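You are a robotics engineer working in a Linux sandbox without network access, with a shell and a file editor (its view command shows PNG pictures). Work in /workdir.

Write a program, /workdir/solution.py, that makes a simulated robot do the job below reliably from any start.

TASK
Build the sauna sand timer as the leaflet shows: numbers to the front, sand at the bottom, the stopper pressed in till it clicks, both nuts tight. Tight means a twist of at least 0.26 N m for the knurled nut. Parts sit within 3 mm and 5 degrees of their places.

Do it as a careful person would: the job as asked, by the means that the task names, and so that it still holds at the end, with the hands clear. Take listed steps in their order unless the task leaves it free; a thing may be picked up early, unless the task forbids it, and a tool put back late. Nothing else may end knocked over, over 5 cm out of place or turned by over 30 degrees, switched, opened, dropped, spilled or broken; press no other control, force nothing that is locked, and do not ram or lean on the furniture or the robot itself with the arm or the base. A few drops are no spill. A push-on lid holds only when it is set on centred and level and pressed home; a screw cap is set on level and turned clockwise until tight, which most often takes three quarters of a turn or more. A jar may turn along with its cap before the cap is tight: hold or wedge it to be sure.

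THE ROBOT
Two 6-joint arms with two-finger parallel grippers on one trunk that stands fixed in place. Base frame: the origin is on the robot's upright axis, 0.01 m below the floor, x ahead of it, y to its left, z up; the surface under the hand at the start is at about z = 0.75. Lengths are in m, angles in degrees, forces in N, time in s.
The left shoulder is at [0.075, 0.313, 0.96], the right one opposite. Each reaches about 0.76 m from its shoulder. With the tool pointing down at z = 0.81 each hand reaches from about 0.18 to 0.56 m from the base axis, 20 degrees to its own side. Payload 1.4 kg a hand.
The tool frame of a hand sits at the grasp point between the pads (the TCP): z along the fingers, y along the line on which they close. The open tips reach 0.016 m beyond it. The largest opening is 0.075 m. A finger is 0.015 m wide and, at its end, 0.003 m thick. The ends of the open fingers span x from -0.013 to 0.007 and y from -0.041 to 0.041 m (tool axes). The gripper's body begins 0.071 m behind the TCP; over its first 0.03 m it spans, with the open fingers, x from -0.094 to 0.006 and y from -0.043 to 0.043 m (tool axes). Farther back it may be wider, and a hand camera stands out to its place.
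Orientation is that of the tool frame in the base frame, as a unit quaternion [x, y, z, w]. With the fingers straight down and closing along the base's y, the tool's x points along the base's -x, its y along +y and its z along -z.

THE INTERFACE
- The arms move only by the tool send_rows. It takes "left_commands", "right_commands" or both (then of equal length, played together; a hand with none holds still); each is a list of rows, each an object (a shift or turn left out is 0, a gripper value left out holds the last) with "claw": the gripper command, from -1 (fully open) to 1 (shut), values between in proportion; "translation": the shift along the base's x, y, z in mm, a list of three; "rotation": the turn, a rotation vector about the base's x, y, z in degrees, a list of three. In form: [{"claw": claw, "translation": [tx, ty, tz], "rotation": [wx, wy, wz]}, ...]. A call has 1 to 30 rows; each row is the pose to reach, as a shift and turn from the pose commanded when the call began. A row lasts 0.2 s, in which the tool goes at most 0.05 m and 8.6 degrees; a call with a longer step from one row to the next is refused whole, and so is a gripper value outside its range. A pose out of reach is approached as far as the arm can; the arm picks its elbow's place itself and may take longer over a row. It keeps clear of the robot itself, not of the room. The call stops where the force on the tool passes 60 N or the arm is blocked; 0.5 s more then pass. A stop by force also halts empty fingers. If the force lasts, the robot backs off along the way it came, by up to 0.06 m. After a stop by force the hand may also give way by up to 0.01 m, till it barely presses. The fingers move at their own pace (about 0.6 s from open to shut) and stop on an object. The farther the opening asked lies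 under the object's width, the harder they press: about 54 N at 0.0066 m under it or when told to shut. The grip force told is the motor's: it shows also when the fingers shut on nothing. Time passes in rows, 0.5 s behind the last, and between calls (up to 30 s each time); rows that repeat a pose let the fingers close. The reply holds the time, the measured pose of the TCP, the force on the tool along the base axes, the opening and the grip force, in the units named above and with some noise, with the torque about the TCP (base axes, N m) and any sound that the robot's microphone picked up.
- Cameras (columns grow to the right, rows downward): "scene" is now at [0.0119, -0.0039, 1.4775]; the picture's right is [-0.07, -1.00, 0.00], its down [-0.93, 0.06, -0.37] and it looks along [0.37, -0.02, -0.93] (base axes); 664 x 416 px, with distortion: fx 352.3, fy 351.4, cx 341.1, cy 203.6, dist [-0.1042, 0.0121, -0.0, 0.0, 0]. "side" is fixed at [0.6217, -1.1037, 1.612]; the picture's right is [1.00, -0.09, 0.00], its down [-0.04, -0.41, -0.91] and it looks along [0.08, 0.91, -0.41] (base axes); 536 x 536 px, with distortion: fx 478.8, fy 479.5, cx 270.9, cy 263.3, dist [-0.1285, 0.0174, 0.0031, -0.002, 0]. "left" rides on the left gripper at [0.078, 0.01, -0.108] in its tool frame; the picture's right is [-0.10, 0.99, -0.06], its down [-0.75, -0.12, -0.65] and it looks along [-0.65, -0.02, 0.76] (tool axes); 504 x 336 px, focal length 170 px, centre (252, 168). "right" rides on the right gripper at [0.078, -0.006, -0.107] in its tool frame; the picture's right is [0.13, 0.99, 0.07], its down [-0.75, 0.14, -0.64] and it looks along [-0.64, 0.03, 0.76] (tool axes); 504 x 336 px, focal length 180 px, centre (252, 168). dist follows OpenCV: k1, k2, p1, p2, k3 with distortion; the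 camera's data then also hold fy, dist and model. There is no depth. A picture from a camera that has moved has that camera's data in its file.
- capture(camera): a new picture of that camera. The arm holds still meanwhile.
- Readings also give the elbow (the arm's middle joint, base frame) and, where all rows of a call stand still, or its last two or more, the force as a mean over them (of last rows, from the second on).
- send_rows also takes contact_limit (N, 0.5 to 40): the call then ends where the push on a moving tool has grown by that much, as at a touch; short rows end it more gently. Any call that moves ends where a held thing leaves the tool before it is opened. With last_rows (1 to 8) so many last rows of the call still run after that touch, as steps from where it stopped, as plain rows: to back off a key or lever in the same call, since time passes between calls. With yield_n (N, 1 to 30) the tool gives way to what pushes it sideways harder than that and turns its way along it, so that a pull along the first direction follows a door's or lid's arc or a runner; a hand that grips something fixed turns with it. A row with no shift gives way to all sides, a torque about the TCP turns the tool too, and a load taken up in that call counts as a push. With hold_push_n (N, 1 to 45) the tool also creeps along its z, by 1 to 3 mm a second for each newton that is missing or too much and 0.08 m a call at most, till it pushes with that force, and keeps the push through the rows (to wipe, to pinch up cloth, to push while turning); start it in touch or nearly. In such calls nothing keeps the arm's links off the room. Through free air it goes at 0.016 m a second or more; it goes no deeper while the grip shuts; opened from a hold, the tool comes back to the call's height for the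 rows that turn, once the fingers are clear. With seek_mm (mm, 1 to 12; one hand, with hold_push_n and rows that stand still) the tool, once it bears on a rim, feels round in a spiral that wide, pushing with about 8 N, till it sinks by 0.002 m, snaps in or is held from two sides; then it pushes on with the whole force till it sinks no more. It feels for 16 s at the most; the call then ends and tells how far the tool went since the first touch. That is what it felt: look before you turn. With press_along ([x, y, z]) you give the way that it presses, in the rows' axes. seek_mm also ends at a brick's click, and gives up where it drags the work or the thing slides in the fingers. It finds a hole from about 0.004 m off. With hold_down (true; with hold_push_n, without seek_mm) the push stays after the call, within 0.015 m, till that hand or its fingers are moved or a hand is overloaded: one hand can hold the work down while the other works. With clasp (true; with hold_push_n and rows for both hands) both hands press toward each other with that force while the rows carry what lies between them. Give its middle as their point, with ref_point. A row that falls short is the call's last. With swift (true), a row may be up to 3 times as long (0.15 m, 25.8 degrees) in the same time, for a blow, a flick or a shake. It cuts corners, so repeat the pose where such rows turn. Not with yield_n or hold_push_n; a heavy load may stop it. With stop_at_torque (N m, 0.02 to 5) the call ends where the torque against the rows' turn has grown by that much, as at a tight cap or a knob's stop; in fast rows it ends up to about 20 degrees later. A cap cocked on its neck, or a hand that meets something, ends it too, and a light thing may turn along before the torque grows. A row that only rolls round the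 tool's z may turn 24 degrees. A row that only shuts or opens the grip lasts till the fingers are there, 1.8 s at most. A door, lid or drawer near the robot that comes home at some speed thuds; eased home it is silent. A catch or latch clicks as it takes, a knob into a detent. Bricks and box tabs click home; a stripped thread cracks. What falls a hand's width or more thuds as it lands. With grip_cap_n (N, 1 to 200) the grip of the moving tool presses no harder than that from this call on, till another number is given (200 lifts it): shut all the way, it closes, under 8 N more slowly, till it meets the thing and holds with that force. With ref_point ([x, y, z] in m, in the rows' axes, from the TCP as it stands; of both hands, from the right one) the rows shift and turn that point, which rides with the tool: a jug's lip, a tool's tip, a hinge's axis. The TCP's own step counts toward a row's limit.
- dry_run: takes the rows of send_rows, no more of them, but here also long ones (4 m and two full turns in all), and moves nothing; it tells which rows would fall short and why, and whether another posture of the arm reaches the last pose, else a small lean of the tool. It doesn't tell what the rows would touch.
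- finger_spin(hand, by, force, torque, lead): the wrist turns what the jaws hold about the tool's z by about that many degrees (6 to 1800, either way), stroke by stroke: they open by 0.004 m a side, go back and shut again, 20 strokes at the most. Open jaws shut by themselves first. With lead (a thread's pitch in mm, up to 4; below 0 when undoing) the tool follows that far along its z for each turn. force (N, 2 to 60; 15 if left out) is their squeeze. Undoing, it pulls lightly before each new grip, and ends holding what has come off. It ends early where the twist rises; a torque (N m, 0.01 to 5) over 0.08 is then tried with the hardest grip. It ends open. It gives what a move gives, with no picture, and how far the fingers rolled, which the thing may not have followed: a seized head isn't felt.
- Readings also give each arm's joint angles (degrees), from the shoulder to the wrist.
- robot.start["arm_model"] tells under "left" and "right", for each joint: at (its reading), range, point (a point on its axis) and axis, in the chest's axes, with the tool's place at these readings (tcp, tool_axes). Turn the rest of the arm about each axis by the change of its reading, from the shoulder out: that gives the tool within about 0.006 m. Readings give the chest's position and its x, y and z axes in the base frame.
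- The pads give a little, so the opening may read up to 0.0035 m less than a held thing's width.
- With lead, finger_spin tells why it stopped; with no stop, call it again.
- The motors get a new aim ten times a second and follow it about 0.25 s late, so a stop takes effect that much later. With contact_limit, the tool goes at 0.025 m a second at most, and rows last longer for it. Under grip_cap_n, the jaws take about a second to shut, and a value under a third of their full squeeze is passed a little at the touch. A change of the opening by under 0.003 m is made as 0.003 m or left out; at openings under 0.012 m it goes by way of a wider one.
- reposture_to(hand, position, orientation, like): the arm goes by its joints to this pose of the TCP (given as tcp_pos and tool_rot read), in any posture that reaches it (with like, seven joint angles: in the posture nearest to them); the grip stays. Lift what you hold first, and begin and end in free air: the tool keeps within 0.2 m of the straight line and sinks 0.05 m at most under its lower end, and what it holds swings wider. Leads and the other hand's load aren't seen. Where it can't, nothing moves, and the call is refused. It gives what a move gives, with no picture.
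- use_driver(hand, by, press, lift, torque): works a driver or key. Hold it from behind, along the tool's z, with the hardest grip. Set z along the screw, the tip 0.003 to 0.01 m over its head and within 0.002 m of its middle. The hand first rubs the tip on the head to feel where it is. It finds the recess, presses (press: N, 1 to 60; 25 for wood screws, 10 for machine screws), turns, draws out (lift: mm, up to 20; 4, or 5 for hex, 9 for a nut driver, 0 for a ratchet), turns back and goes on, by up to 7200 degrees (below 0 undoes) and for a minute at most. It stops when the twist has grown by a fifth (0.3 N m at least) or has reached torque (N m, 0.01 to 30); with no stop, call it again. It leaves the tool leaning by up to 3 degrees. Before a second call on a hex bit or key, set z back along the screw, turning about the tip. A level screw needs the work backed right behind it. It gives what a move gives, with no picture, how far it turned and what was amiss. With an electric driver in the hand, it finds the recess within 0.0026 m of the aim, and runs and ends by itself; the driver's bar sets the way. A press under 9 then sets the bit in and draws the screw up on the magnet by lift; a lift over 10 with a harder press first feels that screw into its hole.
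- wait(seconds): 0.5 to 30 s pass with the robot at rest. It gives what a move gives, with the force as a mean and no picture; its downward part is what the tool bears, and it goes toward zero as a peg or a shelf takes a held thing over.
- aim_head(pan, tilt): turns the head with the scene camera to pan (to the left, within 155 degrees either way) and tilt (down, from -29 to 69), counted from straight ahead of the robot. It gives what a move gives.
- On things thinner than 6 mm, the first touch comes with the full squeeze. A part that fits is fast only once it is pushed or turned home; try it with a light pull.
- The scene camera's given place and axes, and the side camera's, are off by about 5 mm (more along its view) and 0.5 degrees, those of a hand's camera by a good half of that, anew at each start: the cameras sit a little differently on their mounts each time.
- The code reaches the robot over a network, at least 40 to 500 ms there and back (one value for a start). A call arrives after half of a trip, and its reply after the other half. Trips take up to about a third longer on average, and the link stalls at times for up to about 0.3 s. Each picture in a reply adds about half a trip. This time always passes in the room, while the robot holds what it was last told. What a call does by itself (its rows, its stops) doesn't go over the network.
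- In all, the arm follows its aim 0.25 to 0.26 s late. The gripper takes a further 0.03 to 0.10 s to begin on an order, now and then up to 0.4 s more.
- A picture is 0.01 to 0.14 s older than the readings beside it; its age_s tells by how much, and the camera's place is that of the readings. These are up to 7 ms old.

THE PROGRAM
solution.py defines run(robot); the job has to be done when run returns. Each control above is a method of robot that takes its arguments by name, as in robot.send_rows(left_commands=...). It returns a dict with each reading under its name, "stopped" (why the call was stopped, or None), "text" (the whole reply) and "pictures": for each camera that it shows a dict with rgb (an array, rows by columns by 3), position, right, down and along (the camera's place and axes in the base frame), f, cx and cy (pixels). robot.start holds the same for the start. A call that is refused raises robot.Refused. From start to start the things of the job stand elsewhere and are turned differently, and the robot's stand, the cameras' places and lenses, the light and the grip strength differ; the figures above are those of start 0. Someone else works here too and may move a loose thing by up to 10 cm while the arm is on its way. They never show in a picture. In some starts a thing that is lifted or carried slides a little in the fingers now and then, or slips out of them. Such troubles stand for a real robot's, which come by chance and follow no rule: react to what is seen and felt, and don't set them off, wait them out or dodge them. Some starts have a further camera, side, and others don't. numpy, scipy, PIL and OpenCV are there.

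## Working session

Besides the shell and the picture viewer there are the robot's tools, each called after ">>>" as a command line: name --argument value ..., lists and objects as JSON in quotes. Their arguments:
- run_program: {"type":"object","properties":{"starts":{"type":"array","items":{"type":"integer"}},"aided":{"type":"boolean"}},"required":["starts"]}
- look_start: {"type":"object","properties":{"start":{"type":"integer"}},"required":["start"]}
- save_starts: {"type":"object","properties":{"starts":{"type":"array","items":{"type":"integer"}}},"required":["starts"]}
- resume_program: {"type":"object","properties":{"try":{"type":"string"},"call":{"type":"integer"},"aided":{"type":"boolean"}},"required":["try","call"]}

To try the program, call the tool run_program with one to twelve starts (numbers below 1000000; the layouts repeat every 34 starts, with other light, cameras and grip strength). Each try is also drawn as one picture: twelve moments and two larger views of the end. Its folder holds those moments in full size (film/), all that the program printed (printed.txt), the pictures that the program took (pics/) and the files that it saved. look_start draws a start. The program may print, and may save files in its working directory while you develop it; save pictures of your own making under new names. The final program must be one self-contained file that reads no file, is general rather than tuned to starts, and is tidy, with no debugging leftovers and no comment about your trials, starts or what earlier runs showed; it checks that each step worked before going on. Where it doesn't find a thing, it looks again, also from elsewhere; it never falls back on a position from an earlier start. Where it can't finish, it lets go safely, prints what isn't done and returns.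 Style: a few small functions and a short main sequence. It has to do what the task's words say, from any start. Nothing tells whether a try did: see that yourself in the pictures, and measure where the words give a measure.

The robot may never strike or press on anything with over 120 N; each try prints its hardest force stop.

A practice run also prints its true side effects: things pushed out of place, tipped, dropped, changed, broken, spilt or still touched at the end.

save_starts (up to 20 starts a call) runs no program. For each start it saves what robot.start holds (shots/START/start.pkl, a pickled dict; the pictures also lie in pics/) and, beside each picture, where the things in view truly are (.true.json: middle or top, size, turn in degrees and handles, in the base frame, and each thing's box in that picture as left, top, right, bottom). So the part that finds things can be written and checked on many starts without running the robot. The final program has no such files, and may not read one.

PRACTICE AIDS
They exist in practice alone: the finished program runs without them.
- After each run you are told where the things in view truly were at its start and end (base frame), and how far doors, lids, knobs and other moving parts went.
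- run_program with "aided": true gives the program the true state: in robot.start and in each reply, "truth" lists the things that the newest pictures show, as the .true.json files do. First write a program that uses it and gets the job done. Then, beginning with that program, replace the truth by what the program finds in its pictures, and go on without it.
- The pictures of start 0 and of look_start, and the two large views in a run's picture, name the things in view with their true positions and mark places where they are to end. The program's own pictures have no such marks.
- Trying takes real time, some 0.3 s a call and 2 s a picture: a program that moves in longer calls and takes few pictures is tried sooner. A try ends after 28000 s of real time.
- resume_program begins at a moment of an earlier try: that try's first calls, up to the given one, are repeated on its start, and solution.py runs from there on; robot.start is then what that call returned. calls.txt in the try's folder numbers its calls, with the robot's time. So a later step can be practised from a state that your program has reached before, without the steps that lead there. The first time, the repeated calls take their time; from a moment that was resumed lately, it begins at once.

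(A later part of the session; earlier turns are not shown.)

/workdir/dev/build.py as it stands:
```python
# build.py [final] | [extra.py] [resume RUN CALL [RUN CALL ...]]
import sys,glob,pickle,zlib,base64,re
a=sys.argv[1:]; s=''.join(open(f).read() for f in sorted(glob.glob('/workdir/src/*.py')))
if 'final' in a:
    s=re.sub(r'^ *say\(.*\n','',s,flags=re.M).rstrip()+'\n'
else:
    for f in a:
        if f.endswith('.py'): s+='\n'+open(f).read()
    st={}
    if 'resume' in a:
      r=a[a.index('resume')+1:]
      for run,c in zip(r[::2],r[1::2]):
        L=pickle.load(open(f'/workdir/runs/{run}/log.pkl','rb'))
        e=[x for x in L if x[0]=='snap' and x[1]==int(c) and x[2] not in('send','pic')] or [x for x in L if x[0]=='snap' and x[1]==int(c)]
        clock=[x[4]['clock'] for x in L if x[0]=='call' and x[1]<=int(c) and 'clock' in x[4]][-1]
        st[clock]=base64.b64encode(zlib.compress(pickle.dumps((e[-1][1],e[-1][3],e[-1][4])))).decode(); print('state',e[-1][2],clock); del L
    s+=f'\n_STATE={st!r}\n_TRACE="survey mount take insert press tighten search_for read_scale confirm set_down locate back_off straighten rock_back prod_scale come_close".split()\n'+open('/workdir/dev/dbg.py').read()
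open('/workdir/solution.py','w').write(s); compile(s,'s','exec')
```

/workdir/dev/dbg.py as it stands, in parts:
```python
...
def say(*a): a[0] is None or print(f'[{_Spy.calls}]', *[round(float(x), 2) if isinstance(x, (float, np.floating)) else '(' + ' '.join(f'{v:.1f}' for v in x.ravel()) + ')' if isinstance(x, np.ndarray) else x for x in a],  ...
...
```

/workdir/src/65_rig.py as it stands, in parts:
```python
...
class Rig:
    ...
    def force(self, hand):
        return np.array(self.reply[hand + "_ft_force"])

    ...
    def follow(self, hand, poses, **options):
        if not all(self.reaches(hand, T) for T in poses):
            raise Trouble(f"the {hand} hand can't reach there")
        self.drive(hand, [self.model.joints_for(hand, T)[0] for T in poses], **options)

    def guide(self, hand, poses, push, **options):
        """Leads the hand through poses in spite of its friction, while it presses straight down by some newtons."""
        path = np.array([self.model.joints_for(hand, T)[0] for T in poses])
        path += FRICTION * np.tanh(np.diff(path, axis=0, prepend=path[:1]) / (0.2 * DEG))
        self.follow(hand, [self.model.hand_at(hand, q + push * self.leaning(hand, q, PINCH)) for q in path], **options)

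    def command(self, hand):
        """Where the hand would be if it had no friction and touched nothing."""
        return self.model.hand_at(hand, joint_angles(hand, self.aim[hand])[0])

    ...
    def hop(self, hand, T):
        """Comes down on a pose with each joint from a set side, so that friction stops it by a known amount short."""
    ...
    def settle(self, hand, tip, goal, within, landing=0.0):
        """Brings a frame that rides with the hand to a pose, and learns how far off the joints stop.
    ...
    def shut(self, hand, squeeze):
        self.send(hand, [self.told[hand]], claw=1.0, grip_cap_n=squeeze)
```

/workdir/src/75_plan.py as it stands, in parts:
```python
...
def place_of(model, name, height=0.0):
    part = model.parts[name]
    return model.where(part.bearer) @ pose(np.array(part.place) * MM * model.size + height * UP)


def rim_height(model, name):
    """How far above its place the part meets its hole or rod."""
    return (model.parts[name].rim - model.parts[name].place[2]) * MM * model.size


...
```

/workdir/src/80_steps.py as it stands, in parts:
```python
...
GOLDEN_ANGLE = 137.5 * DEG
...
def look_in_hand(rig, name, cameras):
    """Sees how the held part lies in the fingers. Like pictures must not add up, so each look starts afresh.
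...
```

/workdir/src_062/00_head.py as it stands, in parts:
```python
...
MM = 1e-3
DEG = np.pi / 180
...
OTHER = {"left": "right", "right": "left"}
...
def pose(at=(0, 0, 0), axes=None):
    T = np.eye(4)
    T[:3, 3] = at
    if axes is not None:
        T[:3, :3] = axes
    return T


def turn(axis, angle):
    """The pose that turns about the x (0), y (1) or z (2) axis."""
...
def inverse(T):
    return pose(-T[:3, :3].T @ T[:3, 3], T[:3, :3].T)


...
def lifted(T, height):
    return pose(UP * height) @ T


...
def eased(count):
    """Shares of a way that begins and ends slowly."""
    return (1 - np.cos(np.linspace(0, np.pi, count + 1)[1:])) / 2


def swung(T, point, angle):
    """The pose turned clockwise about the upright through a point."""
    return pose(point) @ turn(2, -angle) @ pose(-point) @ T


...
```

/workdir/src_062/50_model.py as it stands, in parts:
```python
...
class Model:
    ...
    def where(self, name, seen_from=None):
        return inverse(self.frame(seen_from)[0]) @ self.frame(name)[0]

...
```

```bash
cd /workdir; grep -v sight runs/065_start228/log.txt | sed -n 49,80p | cut -c1-215 | sed 's/ S:.*//'; grep -n "nut" runs/064_start228/calls.txt | head; tail -3 runs/064_start228/printed.txt
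```

```text
[490]   down (-2.4 -0.3 7.9) (0.7 -1.0 0.5) N:460,76,897/153/1 W:460,76,879/110/1 W:460,-35,880/-73/0 C:460,21,870/90/1 B:463,20,817/-90/1
[491]   down (-2.6 -0.2 7.6) (0.3 -1.1 0.1) N:460,76,897/153/1 W:460,76,879/110/1 W:460,-35,880/-73/0 C:460,21,870/90/1 B:463,20,817/-90/1
[492]   down (-2.5 -0.1 7.5) (0.2 -1.4 1.5) N:460,76,897/153/1 W:460,76,879/110/1 W:460,-35,880/-73/0 C:460,21,870/90/1 B:463,20,817/-90/1
[493]   down (-2.4 -0.1 7.4) (-0.9 -0.8 2.6) N:460,76,897/153/1 W:460,76,879/110/1 W:460,-35,880/-73/0 C:460,21,870/90/1 B:463,20,817/-90/1
[494]   down (-2.0 -0.2 7.4) (0.5 -1.7 3.1) N:459,76,897/153/0 W:459,75,879/110/0 W:460,-35,879/-73/0 C:460,21,870/90/0 B:463,20,817/-90/0
[495]   back (-1.1 2.5 -1.1) N:459,75,897/154/0 W:459,75,879/111/0 W:461,-36,879/-72/1 C:460,20,869/90/0 B:463,20,817/-89/0
[496]   up (-1.6 -0.1 8.8) (0.2 0.6 -2.5) N:459,75,897/154/0 W:459,75,879/111/0 W:461,-36,879/-72/1 C:460,20,869/90/0 B:463,20,817/-89/0
[497]   up (-1.6 -0.2 8.8) (0.0 0.2 -3.0) N:459,75,897/154/0 W:459,75,879/111/0 W:461,-36,879/-72/1 C:460,20,869/90/0 B:463,20,817/-89/0
[498]    settle (2.9 2.4 1.8) 0.0 4.5 (-0.0 -0.4 0.3 -0.5 -0.4 0.4)
[499]    settle (2.3 2.5 1.7) 0.0 5.8 (0.1 -0.5 0.6 -0.7 -0.6 0.6)
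[500]    settle (2.6 1.6 1.5) 0.0 5.3 (0.2 -0.3 0.5 -0.4 -1.0 0.7)
[501]    settle (-0.3 -0.4 2.1) 0.0 3.6 (0.0 -0.2 0.6 -0.5 -1.3 0.5)
[503] TRUE scale [0.486, 0.023, 0.812] 6
[504] STRAYED 0.38 0.39 (6.6 8.5 -7.5)
[504] STRAYED 0.38 0.4 (-0.0 5.9 -10.7)
[504] held (-1.5 0.1 -0.0) (0.0 -0.8 -0.0) at (1.4 -4.4 9.0)
[505] TRIAL (-3, 0) (0.2 -7.4 10.3) N:453,73,907/144/3 W:454,74,889/112/3 W:457,-37,883/-71/3 C:456,20,877/92/3 B:460,22,825/-88/3
[506]   down (-0.1 -7.1 10.3) (0.5 -0.1 2.7) N:454,73,907/144/3 W:454,74,889/112/3 W:458,-37,883/-71/3 C:456,20,877/92/3 B:460,22,825/-88/3
[507]   down (-0.3 -7.0 10.3) (1.0 -0.3 2.9) N:454,73,907/144/3 W:454,74,889/112/3 W:458,-37,883/-71/3 C:456,20,877/92/3 B:460,22,825/-88/3
[508]   down (-0.4 -6.6 10.4) (0.9 0.5 2.8) N:454,73,907/144/3 W:454,74,889/112/3 W:458,-37,883/-71/3 C:456,20,877/92/3 B:460,22,825/-88/3
[509]   down (-1.3 -4.9 10.5) (0.8 -0.2 3.7) N:455,73,907/144/3 W:456,74,889/112/3 W:459,-36,883/-71/3 C:457,20,877/91/3 B:461,22,824/-88/3
[510]   back (-0.6 0.5 -0.9) N:458,70,907/158/1 W:458,70,889/112/4 W:461,-40,880/-71/4 C:460,17,876/92/4 B:462,20,823/-88/4
[511]   up (2.3 -1.1 14.6) (0.5 0.4 -1.8) N:458,69,908/159/1 W:458,70,889/112/5 W:462,-40,880/-71/5 C:460,16,875/92/5 B:462,20,823/-88/5
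[512]   up (2.2 -1.4 15.4) (-0.1 0.0 -0.3) N:458,69,909/159/1 W:459,70,888/112/4 W:463,-40,880/-71/4 C:461,17,875/92/4 B:463,21,823/-88/4
[512] Traceback (most recent call last):
  File "solution.py", line 2425, in run
    try: _run(_Spy(robot))
         ~~~~^^^^^^^^^^^^^
  File "solution.py", line 2303, in run
    fit(rig, *todo[0])
    ~~~^^^^^^^^^^^^^^^
  File "solution.py", line 2404, in fit
Washer 2: the washer 2 has left its rod.
Scale: the scale can't be seen in its slot.
The sand timer is built.
```

```bash
cd /workdir/dev; export OMP_NUM_THREADS=1 OPENBLAS_NUM_THREADS=1; cat > e1.py <<'E'
MINUTES=25; TROUBLES=3
def _get(rig,s): return [t for t in rig.reply['truth'] if s in t['name'] and t['centre'][2]>.8]
def _tr(rig):
    f=lambda t:'%d,%d,%d/%d/%d'%(*np.round(np.array(t['centre'])*1000),t['yaw'],t['tilt'])
    return ' '.join(k+':'+f(t) for k,s in (('N','knurled'),('W','washer'),('C','crossbar'),('B','timer base')) for t in _get(rig,s))
def _yaws(rig): return np.array([t['yaw'] for s in ('washer','spindle') for t in _get(rig,s)])
def _undo(rig,name):
    model=rig.model; hand=model.parents[name]; rig.shut(hand,25)
    start,foot=model.where(hand),model.where(name)[:3,3]
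    for k in range(1,6):
        rig.guide(hand,[model.where(hand)]+[lifted(swung(start,foot,-4*DEG*(k-1+s)),3.5*MM*s) for s in eased(6)],-1.5)
        free=_get(rig,'knurled')[0]['centre'][2]-_get(rig,'washer')[0]['centre'][2]>.0195
        if free: return say('  free',k,_tr(rig))
        rig.guide(hand,[model.where(hand)]+[lifted(swung(start,foot,-4*DEG*k),3.5*MM*(1-s)) for s in eased(4)],0)
    raise RuntimeError('stuck')
def mount(rig,name):
    model=rig.model; hand=model.parents[name]; rim=rim_height(model,name); rng=np.random.default_rng(1)
    R=inverse(place_of(model,name))@model.where(name); spin=turn(2,np.round(np.arctan2(R[1,0],R[0,0])/(15*DEG))*15*DEG); say('spin',np.arctan2(R[1,0],R[0,0])/DEG)
    at=lambda:(inverse(place_of(model,name))@model.where(name))[:3,3]/MM
    for i,how in enumerate('A'+'ABCD'*6):
        o=pose(turn(2,(i-1)//4*GOLDEN_ANGLE)[:3,0]*1.0*MM*(i>0))
        if i:
            rig.settle(hand,model.values[name],o@place_of(model,name,rim+7*MM)@spin,2*MM)
            look_in_hand(rig,name,[hand,OTHER[hand]])
        if how in 'BD': rig.shut(hand,3)
        y=_yaws(rig); say('TRIAL',how,o[:2,3]/MM,at(),rig.reply[hand+'_finger_force'],_tr(rig))
        T=lambda h:o@place_of(model,name,rim+h*MM)@spin@inverse(model.values[name])
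        if how in 'AB': rig.hop(hand,T(-1.5))
        else:
            rig.hop(hand,T(3)); c=rig.command(hand); rig.follow(hand,[lifted(c,-s*MM) for s in np.linspace(.4,5,12)])
        z=_yaws(rig); say('  JOLT',how,(z-y+180)%360-180 if len(z)==len(y) else None,at(),rig.force(hand),_tr(rig))
        _undo(rig,name)
    raise RuntimeError('done')
E
python build.py e1.py resume 064_start228 439
```

```text
state send 944.0
```

>>> resume_program --try "064_start228" --call 439 --aided true

```text
start 228: the program ran to its end; ended at 1328 s after 200 calls; force stops 0; side effects: timer nut0 is still touched; picture: runs/066_start228/film.png
truly, at the start (base frame, m): minute scale middle [0.519, 0.315, 0.799], turned 90.0 degrees; sand glass middle [0.518, 0.207, 0.804], turned -24.0 degrees; spindle middle [0.389, 0.277, 0.794], turned -160.0 degrees; spindle middle [0.36, 0.218, 0.794], turned -31.0 degrees; timer crossbar middle [0.528, -0.238, 0.758], turned 35.0 degrees; timer washer middle [0.432, -0.217, 0.755], turned 100.0 degrees; timer washer middle [0.434, -0.286, 0.755], turned -96.0 degrees; rubber stopper middle [0.372, -0.134, 0.756], turned -164.0 degrees; knurled nut middle [0.348, -0.203, 0.753], turned 97.0 degrees; knurled nut middle [0.357, -0.262, 0.753], turned -97.0 degrees; timer base middle [0.463, 0.02, 0.817], turned -90.0 degrees; sand timer kit board middle [0.431, 0.019, 0.753], turned -90.0 degrees
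truly, at the end (base frame, m): minute scale middle [0.488, 0.02, 0.804], turned -89.0 degrees; sand glass middle [0.461, 0.019, 0.81], turned -14.0 degrees; spindle middle [0.46, 0.075, 0.813], turned -145.0 degrees; spindle middle [0.461, -0.036, 0.813], turned -11.0 degrees; timer crossbar middle [0.461, 0.019, 0.869], turned 90.0 degrees; timer washer middle [0.46, 0.074, 0.879], turned 93.0 degrees; timer washer middle [0.572, -0.044, 0.747], turned -155.0 degrees; rubber stopper middle [0.461, 0.019, 0.88], turned -142.0 degrees; knurled nut middle [0.46, 0.075, 0.897], turned 129.0 degrees; knurled nut middle [0.357, -0.262, 0.753], turned -97.0 degrees; timer base middle [0.463, 0.02, 0.817], turned -89.0 degrees; sand timer kit board middle [0.431, 0.019, 0.753], turned -90.0 degrees; timer leaflet middle [0.754, -0.055, 0.865], turned -92.0 degrees; sauna pail kit board middle [0.426, 0.019, 0.477], turned -90.0 degrees
             ~^^^^^^^^^
  File "solution.py", line 2342, in mount
    _undo(rig,name)
    ~~~~~^^^^^^^^^^
  File "solution.py", line 2325, in _undo
    raise RuntimeError('stuck')
RuntimeError: stuck
```

```bash
cd /workdir; grep -E "TRIAL|JOLT|free|Error|spin" $(ls -d runs/*_start228 | tail -1)/log.txt | cut -c1-200 | sed 's/ B:.*//'
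```

```text
[439] spin 75.06
[439] TRIAL A (-0.0 -0.0) (-0.7 -0.0 12.4) 20.6 N:460,76,902/176/1 W:460,76,879/142/1 W:460,-34,879/-64/1 C:460,20,869/90/0
[440]   JOLT A (-9.0 4.0 9.0 29.0) (-0.1 0.5 7.3) (0.9 -0.3 1.8) N:459,75,897/177/0 W:459,75,879/133/1 W:461,-34,879/-60/1 C:460,20,869/90/0
[444]   free 2 N:459,76,904/-175/0 W:459,75,879/134/1 W:462,-35,879/-60/1 C:461,20,869/90/0
[449] TRIAL A (1.0 0.0) (0.6 -2.6 15.2) 26.5 N:458,74,905/177/0 W:459,75,879/134/1 W:462,-35,879/-60/1 C:461,20,869/90/0
[450]   JOLT A (-39.0 -14.0 -1.0 -2.0) (-1.4 0.2 6.9) (-1.0 1.7 1.3) N:461,75,897/176/1 W:460,75,879/95/0 W:462,-34,887/-74/37 C:462,19,870/91/0
[460]   free 5 N:463,78,904/-178/1 W:459,75,879/95/0 W:462,-36,879/-74/1 C:461,19,869/91/0
[465] TRIAL B (1.0 0.0) (0.0 1.7 12.6) 6.4 N:462,74,902/161/1 W:459,75,879/95/0 W:462,-36,879/-74/1 C:461,19,869/91/0
[466]   JOLT B (15.0 9.0 7.0 4.0) (-0.3 -0.1 6.9) (-0.5 0.2 1.5) N:461,75,897/162/0 W:460,76,879/110/0 W:460,-36,887/-65/49 C:462,20,870/91/0
[470]   free 2 N:462,76,904/167/1 W:459,75,879/110/1 W:459,-36,887/-64/49 C:461,20,869/91/0
[474] TRIAL C (1.0 0.0) (0.2 0.4 14.9) 24.1 N:461,75,904/159/1 W:459,75,879/110/1 W:459,-36,887/-64/49 C:461,20,869/91/0
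[476]   JOLT C (-5.0 -4.0 0.0 -6.0) (0.2 0.2 7.5) (-0.5 0.3 4.1) N:461,75,897/159/0 W:461,75,879/105/1 W:462,-35,879/-68/1 C:461,19,870/90/0
[478]   free 1 N:460,75,899/161/0 W:460,74,879/106/1 W:462,-36,879/-68/1 C:461,19,869/91/0
[483] TRIAL D (1.0 0.0) (-1.0 -1.1 14.5) 6.2 N:460,75,904/157/1 W:460,74,879/106/1 W:462,-36,879/-68/1 C:461,19,869/91/0
[485]   JOLT D (0.0 -6.0 3.0 1.0) (-0.4 1.6 7.7) (-1.7 -0.3 3.5) N:462,75,897/157/1 W:461,75,879/106/1 W:461,-36,888/-74/45 C:463,19,870/91/1
[487]   free 1 N:460,74,900/159/1 W:459,75,878/106/0 W:459,-36,887/-74/46 C:461,19,869/91/0
[491] TRIAL A (-0.7 0.7) (-0.3 -3.8 12.8) 25.8 N:458,75,902/156/0 W:459,75,878/106/0 W:459,-36,887/-74/46 C:461,19,869/91/0
[492]   JOLT A None (-1.0 -1.3 7.2) (0.0 -0.6 1.7) N:460,75,897/156/0 W:459,75,879/105/0 C:460,21,870/90/0
[494]   free 1 N:461,76,901/159/1 W:459,75,878/106/0 C:461,21,869/91/0
[499] TRIAL B (-0.7 0.7) (1.2 -2.0 14.6) 6.2 N:459,74,904/155/1 W:459,75,878/106/0 C:461,21,869/91/0
[500]   JOLT B (1.0 1.0 8.0) (0.1 0.0 7.6) (-0.2 -0.5 1.4) N:460,75,897/158/0 W:460,75,881/107/7 C:461,20,879/90/7
[504]   free 2 N:461,76,904/164/1 W:460,75,881/108/6 C:461,20,878/91/6
[508] TRIAL C (-0.7 0.7) (-0.1 -1.6 14.1) 25.9 N:460,75,904/156/1 W:460,75,881/108/6 C:461,20,878/91/6
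[510]   JOLT C (0.0 1.0 0.0) (-0.1 -1.2 7.4) (-0.1 0.7 0.3) N:460,75,897/156/0 W:459,75,879/108/0 C:460,20,869/91/0
[514]   free 2 N:461,76,904/163/1 W:459,75,878/108/0 C:460,20,869/91/0
[519] TRIAL D (-0.7 0.7) (-0.3 -0.0 15.5) 6.5 N:460,74,905/154/1 W:459,75,878/108/0 C:460,20,869/91/0
[521]   JOLT D (0.0 0.0 0.0) (-0.4 -0.7 7.0) (0.0 0.7 1.1) N:460,75,897/155/0 W:459,75,878/108/0 C:460,20,869/91/0
[525]   free 2 N:461,75,905/162/1 W:459,75,878/108/0 C:460,20,869/91/0
[529] TRIAL A (0.1 -1.0) (0.9 -0.3 14.2) 26.5 N:460,74,904/153/1 W:459,75,878/108/0 C:460,20,869/91/0
[530]   JOLT A (-1.0 8.0 -12.0) (0.1 -0.2 7.9) (-0.9 0.8 1.0) N:460,75,897/154/0 W:459,75,879/107/0 C:460,19,870/90/0
[534]   free 2 N:461,75,903/160/1 W:459,75,878/107/0 C:460,19,869/90/0
[539] TRIAL B (0.1 -1.0) (1.7 -1.1 12.7) 6.0 N:459,73,902/152/0 W:459,75,878/107/0 C:460,19,869/90/0
[540]   JOLT B (-1.0 -2.0 7.0) (-0.3 0.4 7.7) (-0.8 1.0 0.1) N:460,75,897/152/0 W:459,76,878/106/0 C:460,20,869/91/0
[542]   free 1 N:460,75,899/155/1 W:459,75,878/106/0 C:460,20,869/91/0
[546] TRIAL C (0.1 -1.0) (1.8 -2.2 13.0) 24.9 N:459,73,903/151/1 W:459,75,878/106/0 C:460,20,869/91/0
[548]   JOLT C (-3.0 9.0 -15.0) (0.3 0.6 7.9) (0.2 0.2 0.3) N:460,75,897/151/0 W:461,74,879/103/1 C:461,20,870/90/0
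[550]   free 1 N:460,75,900/152/1 W:460,74,879/103/1 C:461,20,869/91/0
[555] TRIAL D (0.1 -1.0) (0.5 -2.3 13.9) 6.1 N:458,74,903/150/0 W:460,74,879/103/1 C:461,20,869/91/0
[557]   JOLT D (-1.0 -2.0 -3.0) (-0.6 -0.1 7.5) (-1.0 1.2 0.4) N:460,75,897/149/0 W:460,75,878/102/0 C:461,21,869/90/0
[561]   free 2 N:460,76,904/155/1 W:460,75,878/102/0 C:461,20,869/91/0
[565] TRIAL A (0.6 0.8) (-0.1 -0.5 14.6) 24.7 N:460,75,904/147/1 W:460,75,878/102/0 C:461,20,869/91/0
[566]   JOLT A (0.0 0.0 0.0) (0.3 3.5 8.3) (1.3 -1.0 1.5) N:464,75,898/147/1 W:460,75,878/102/0 C:461,20,869/91/0
[568]   free 1 N:466,76,905/151/2 W:460,75,878/102/0 C:461,20,869/91/0
[573] TRIAL B (0.6 0.8) (-1.5 -0.8 12.5) 6.4 N:460,76,902/147/0 W:460,75,878/102/0 C:461,20,869/91/0
[574]   JOLT B (0.0 0.0 0.0) (0.2 2.2 7.8) (0.8 -0.6 0.8) N:463,75,898/147/1 W:460,75,878/102/0 C:461,20,869/91/0
[576]   free 1 N:464,76,905/151/1 W:460,75,878/102/0 C:461,20,869/91/0
[580] TRIAL C (0.6 0.8) (-0.7 -0.4 15.1) 26.0 N:461,76,905/147/1 W:460,75,878/102/0 C:461,20,869/91/0
[582]   JOLT C (15.0 2.0 14.0) (-0.6 0.4 7.3) (0.4 -0.2 1.2) N:460,75,897/147/0 W:460,74,879/117/0 C:462,20,870/91/0
[586]   free 2 N:462,77,904/153/1 W:460,74,879/117/0 C:461,19,869/91/0
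[591] TRIAL D (0.6 0.8) (-1.7 1.0 14.2) 6.1 N:462,76,904/145/1 W:460,74,879/117/0 C:461,19,869/91/0
[593]   JOLT D (-25.0 -4.0 18.0) (-1.0 -0.1 7.1) (-1.2 0.9 2.0) N:460,75,897/145/0 W:460,75,879/92/1 C:461,20,869/90/0
[601]   free 4 N:462,76,904/151/2 W:460,75,878/92/0 C:461,20,869/91/0
[605] TRIAL A (-1.0 -0.2) (2.4 -0.5 14.5) 25.4 N:461,73,904/135/2 W:460,75,878/92/0 C:461,20,869/91/0
[606]   JOLT A (-1.0 0.0 0.0) (-0.1 -1.9 7.1) (0.7 -0.3 0.5) N:459,75,897/135/0 W:460,75,879/91/0 C:461,20,870/90/0
[610]   free 2 N:459,76,904/141/2 W:460,75,878/91/0 C:461,20,869/90/0
[615] TRIAL B (-1.0 -0.2) (0.8 -2.8 14.4) 6.2 N:459,74,903/133/2 W:460,75,878/91/0 C:461,20,869/90/0
[616]   JOLT B (10.0 -1.0 7.0) (0.1 -0.6 7.6) (-0.7 0.0 2.2) N:461,75,897/133/0 W:460,76,879/101/1 C:462,21,869/90/0
[622]   free 3 N:462,76,903/139/1 W:461,75,878/92/0 C:461,20,869/91/0
[626] TRIAL C (-1.0 -0.2) (-0.9 -0.5 14.1) 23.9 N:461,76,904/126/1 W:461,75,878/92/0 C:461,20,869/91/0
[628]   JOLT C (0.0 0.0 -1.0) (-0.1 -1.2 7.3) (-0.8 1.2 2.2) N:460,75,897/127/0 W:460,74,879/92/0 C:461,19,869/90/0
    raise RuntimeError('stuck')
RuntimeError: stuck
```

```bash
cd /workdir; grep -v -E "sight|trial|confirm" runs/064_start230/log.txt | sed -n '/mount scale/,$p' | head -60 | cut -c1-130
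```

```text
[16] > mount scale 0.5 min
[20] > read_scale
[20] > come_close scale
[24] marks [37] 0
[24] > take scale
[24] grip scale left 0.84 0.84 4.64 66.0
[30]    settle (1.6 -0.1 0.6) 0.0 0.7 (0.1 0.1 0.0 0.3 0.2 -0.0)
[33]    settle (-1.6 0.5 -0.2) 0.0 0.1 (0.2 0.2 -0.3 0.4 0.3 0.2)
[34]    settle (-0.4 -0.1 0.4) 0.0 1.7 (0.1 0.4 -0.5 0.6 0.3 0.3)
[35] width 4.64 4.2 34.6
[36] lifted (-0.8 0.5 38.7) (-0.0 -0.1 0.5) (0.1 -0.1 0.7)
[38] held (0.8 -1.5 -0.6) (0.2 0.5 0.1) at (-276.7 36.7 32.5)
[38] spin 0.96
[38] > insert scale
[41] view 2.28
[43]    settle (0.1 0.6 -0.6) 0.0 0.1 (0.1 -0.2 0.2 -0.2 0.0 0.1)
[46] held (-2.2 -1.4 0.0) (0.1 -0.6 -0.3) at (0.8 1.9 19.8)
[47]    settle (0.5 -0.7 -0.0) 0.0 -0.1 (0.0 0.1 -0.3 0.3 -0.0 0.0)
[50] held (-5.3 -1.4 1.9) (0.0 -2.1 0.0) at (4.3 -0.7 14.4)
[50] SHIFTED scale (0.4 0.0 -16.4) (-0.0 2.0 0.0)
[51] tap (0.0 0.0 0.0) (3.6 -1.4 16.8) (-0.6 -0.8 0.0) (-1.1 1.3 8.4)
[52] tap (-0.4 0.4 0.0) (0.1 0.0 6.6) (-0.1 -0.1 -0.0) (1.1 0.1 6.6)
[53] tap (0.1 -0.8 0.0) (0.5 -0.4 6.6) (0.0 0.0 0.2) (0.6 0.2 6.0)
[54] tap (0.6 0.8 0.0) (-0.3 0.2 6.5) (-0.4 0.2 0.0) (-0.3 1.1 2.6)
[55] tap (-1.1 -0.2 0.0) (0.1 -0.3 6.7) (-0.1 -0.3 0.0) (0.7 0.8 5.4)
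[56] tap (1.0 -0.7 0.0) (0.5 -0.9 6.9) (-0.0 0.2 0.1) (-0.3 0.4 4.4)
[57]    settle (1.3 0.2 7.1) 0.0 6.2 (0.1 0.3 0.4 -0.4 -0.0 -0.1)
[58]    settle (-1.1 -0.7 6.3) 0.0 8.3 (0.2 0.6 0.5 -0.8 0.3 -0.3)
[58] ! insert scale the left hand is held back
[58] ! mount scale the left hand is held back
[58] > back_off
[61] > mount scale 3.3 min
[61] spin 0.56
[61] > insert scale
[64] view 1.76
[67]    settle (0.4 0.2 0.5) 0.0 0.7 (0.0 0.2 -0.3 0.2 -0.1 0.0)
[70] held (-2.7 -0.2 2.0) (0.4 -0.8 -0.2) at (2.8 -0.1 20.0)
[71]    settle (1.7 -0.2 9.1) 0.0 6.4 (0.1 0.6 0.3 -0.5 0.1 -0.2)
[72]    settle (2.0 0.0 8.7) 0.0 10.0 (0.3 0.9 1.0 -1.2 0.2 -0.0)
[72] ! insert scale the left hand is held back
[72] ! mount scale the left hand is held back
[72] > back_off
[75] > mount scale 4.2 min
[75] spin 0.32
[75] > insert scale
[78] view 1.53
[80]    settle (1.1 -0.3 3.2) 0.0 4.0 (-0.0 0.1 0.4 -0.4 -0.1 -0.0)
[83] held (-3.3 0.2 2.9) (0.2 -1.0 -0.2) at (1.4 0.7 23.3)
[84]    settle (1.2 0.4 7.3) 0.0 8.7 (0.1 0.6 0.6 -0.8 0.1 0.1)
[84] ! insert scale the left hand is held back
[84] ! mount scale the left hand is held back
[84] > back_off
[87] > mount scale 5.1 min
[87] spin 0.18
[87] > insert scale
[89] view 1.52
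[92]    settle (0.2 0.4 2.6) 0.0 2.6 (0.1 0.4 -0.1 -0.1 0.0 0.1)
[95] held (-0.6 0.1 0.5) (0.3 -0.2 0.0) at (-4.1 -0.8 24.2)
[96]    settle (1.0 1.0 8.5) 0.0 8.5 (0.2 0.7 0.4 -0.9 0.0 0.1)
[96] ! insert scale the left hand is held back
```

```bash
cd /workdir; grep -v -E "sight|trial|confirm|settle|lower" runs/064_start235/log.txt | sed -n '/mount scale/,$p' | head -42 | cut -c1-130;  grep -E "marks|wrong" runs/064_start204/log.txt
```

```text
[16] > mount scale 0.4 min
[20] > read_scale
[20] > come_close scale
[24] marks [29] 0
[24] > mount spindle 1 0.7 min
[28] > take spindle 1
[28] grip spindle 1 left 1.0 1.0 19.68 50.0
[39] width 19.68 19.0 25.6
[40] lifted (-2.2 0.6 36.6) (0.3 0.7 -0.0) (0.1 0.1 -2.0)
[42] held (-0.4 1.7 -0.1) (-0.3 0.2 0.3) at (-18.1 1.3 35.7)
[42] spin 1.0
[42] > insert spindle 1
[43] view 3.61
[49] held (-0.5 1.3 0.2) (-0.1 -0.8 0.1) at (-0.6 -0.6 39.1)
[53] held (-0.7 1.2 0.4) (0.1 -0.9 0.0) at (-0.3 -0.6 32.3)
[54] tap (0.0 0.0 0.0) (0.3 1.2 2.8) (0.2 -0.3 -0.1) (-0.9 0.4 2.8)
[55] tap (-0.6 0.5 0.0) (0.0 -0.6 1.8) (-0.2 -0.5 0.0) (1.0 0.1 0.5)
[63] placed True (-190.0 -50.0 0.3) (0.0 -0.1) base (0.1 31.6 0.0)
[63] > take scale
[63] grip scale left 0.28 0.0 47.22 50.0
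[74] width 47.22 46.9 31.0
[75] lifted (-2.2 0.6 34.7) (0.2 0.5 0.0) (-0.8 0.6 -0.8)
[77] held (-1.4 0.2 0.2) (-0.3 -0.2 -0.8) at (-277.3 13.1 25.6)
[77] spin 0.0
[77] > set_down scale
[77] spot (-148.4 -47.2 0.6) 90.0 (-0.2 -0.0 1.0)
[82] held (-1.0 0.3 0.4) (0.2 0.2 -0.2) at (-152.0 -93.1 30.5)
[86] held (-0.8 0.5 0.0) (0.2 0.3 -0.1) at (-150.8 -98.5 2.5)
[91] rests (-149.0 -47.5 0.4) (-12.0 -0.2)
[95] > read_scale
[95] > come_close scale
[99] marks [40] 1
[99] > take scale
[99] grip scale right 0.81 0.81 47.41 18.0
[110] width 47.41 46.9 30.6
[111] lifted (-0.7 0.1 36.2) (-0.2 0.3 0.1) (-0.2 0.0 -0.4)
[113] held (-1.0 0.1 -0.2) (-0.3 -0.3 0.3) at (-147.7 -99.1 29.1)
[113] spin 0.93
[113] > insert scale
[115] view 2.36
[121] held (-1.1 0.1 0.5) (-0.8 -0.8 0.2) at (1.1 -3.1 19.4)
[125] held (-1.3 0.1 0.8) (-0.9 -1.0 0.2) at (0.3 -0.9 14.1)
[23] marks [21] 0
[63] marks [15] 0
[89] marks [] 0
[92] marks [30] 1
```

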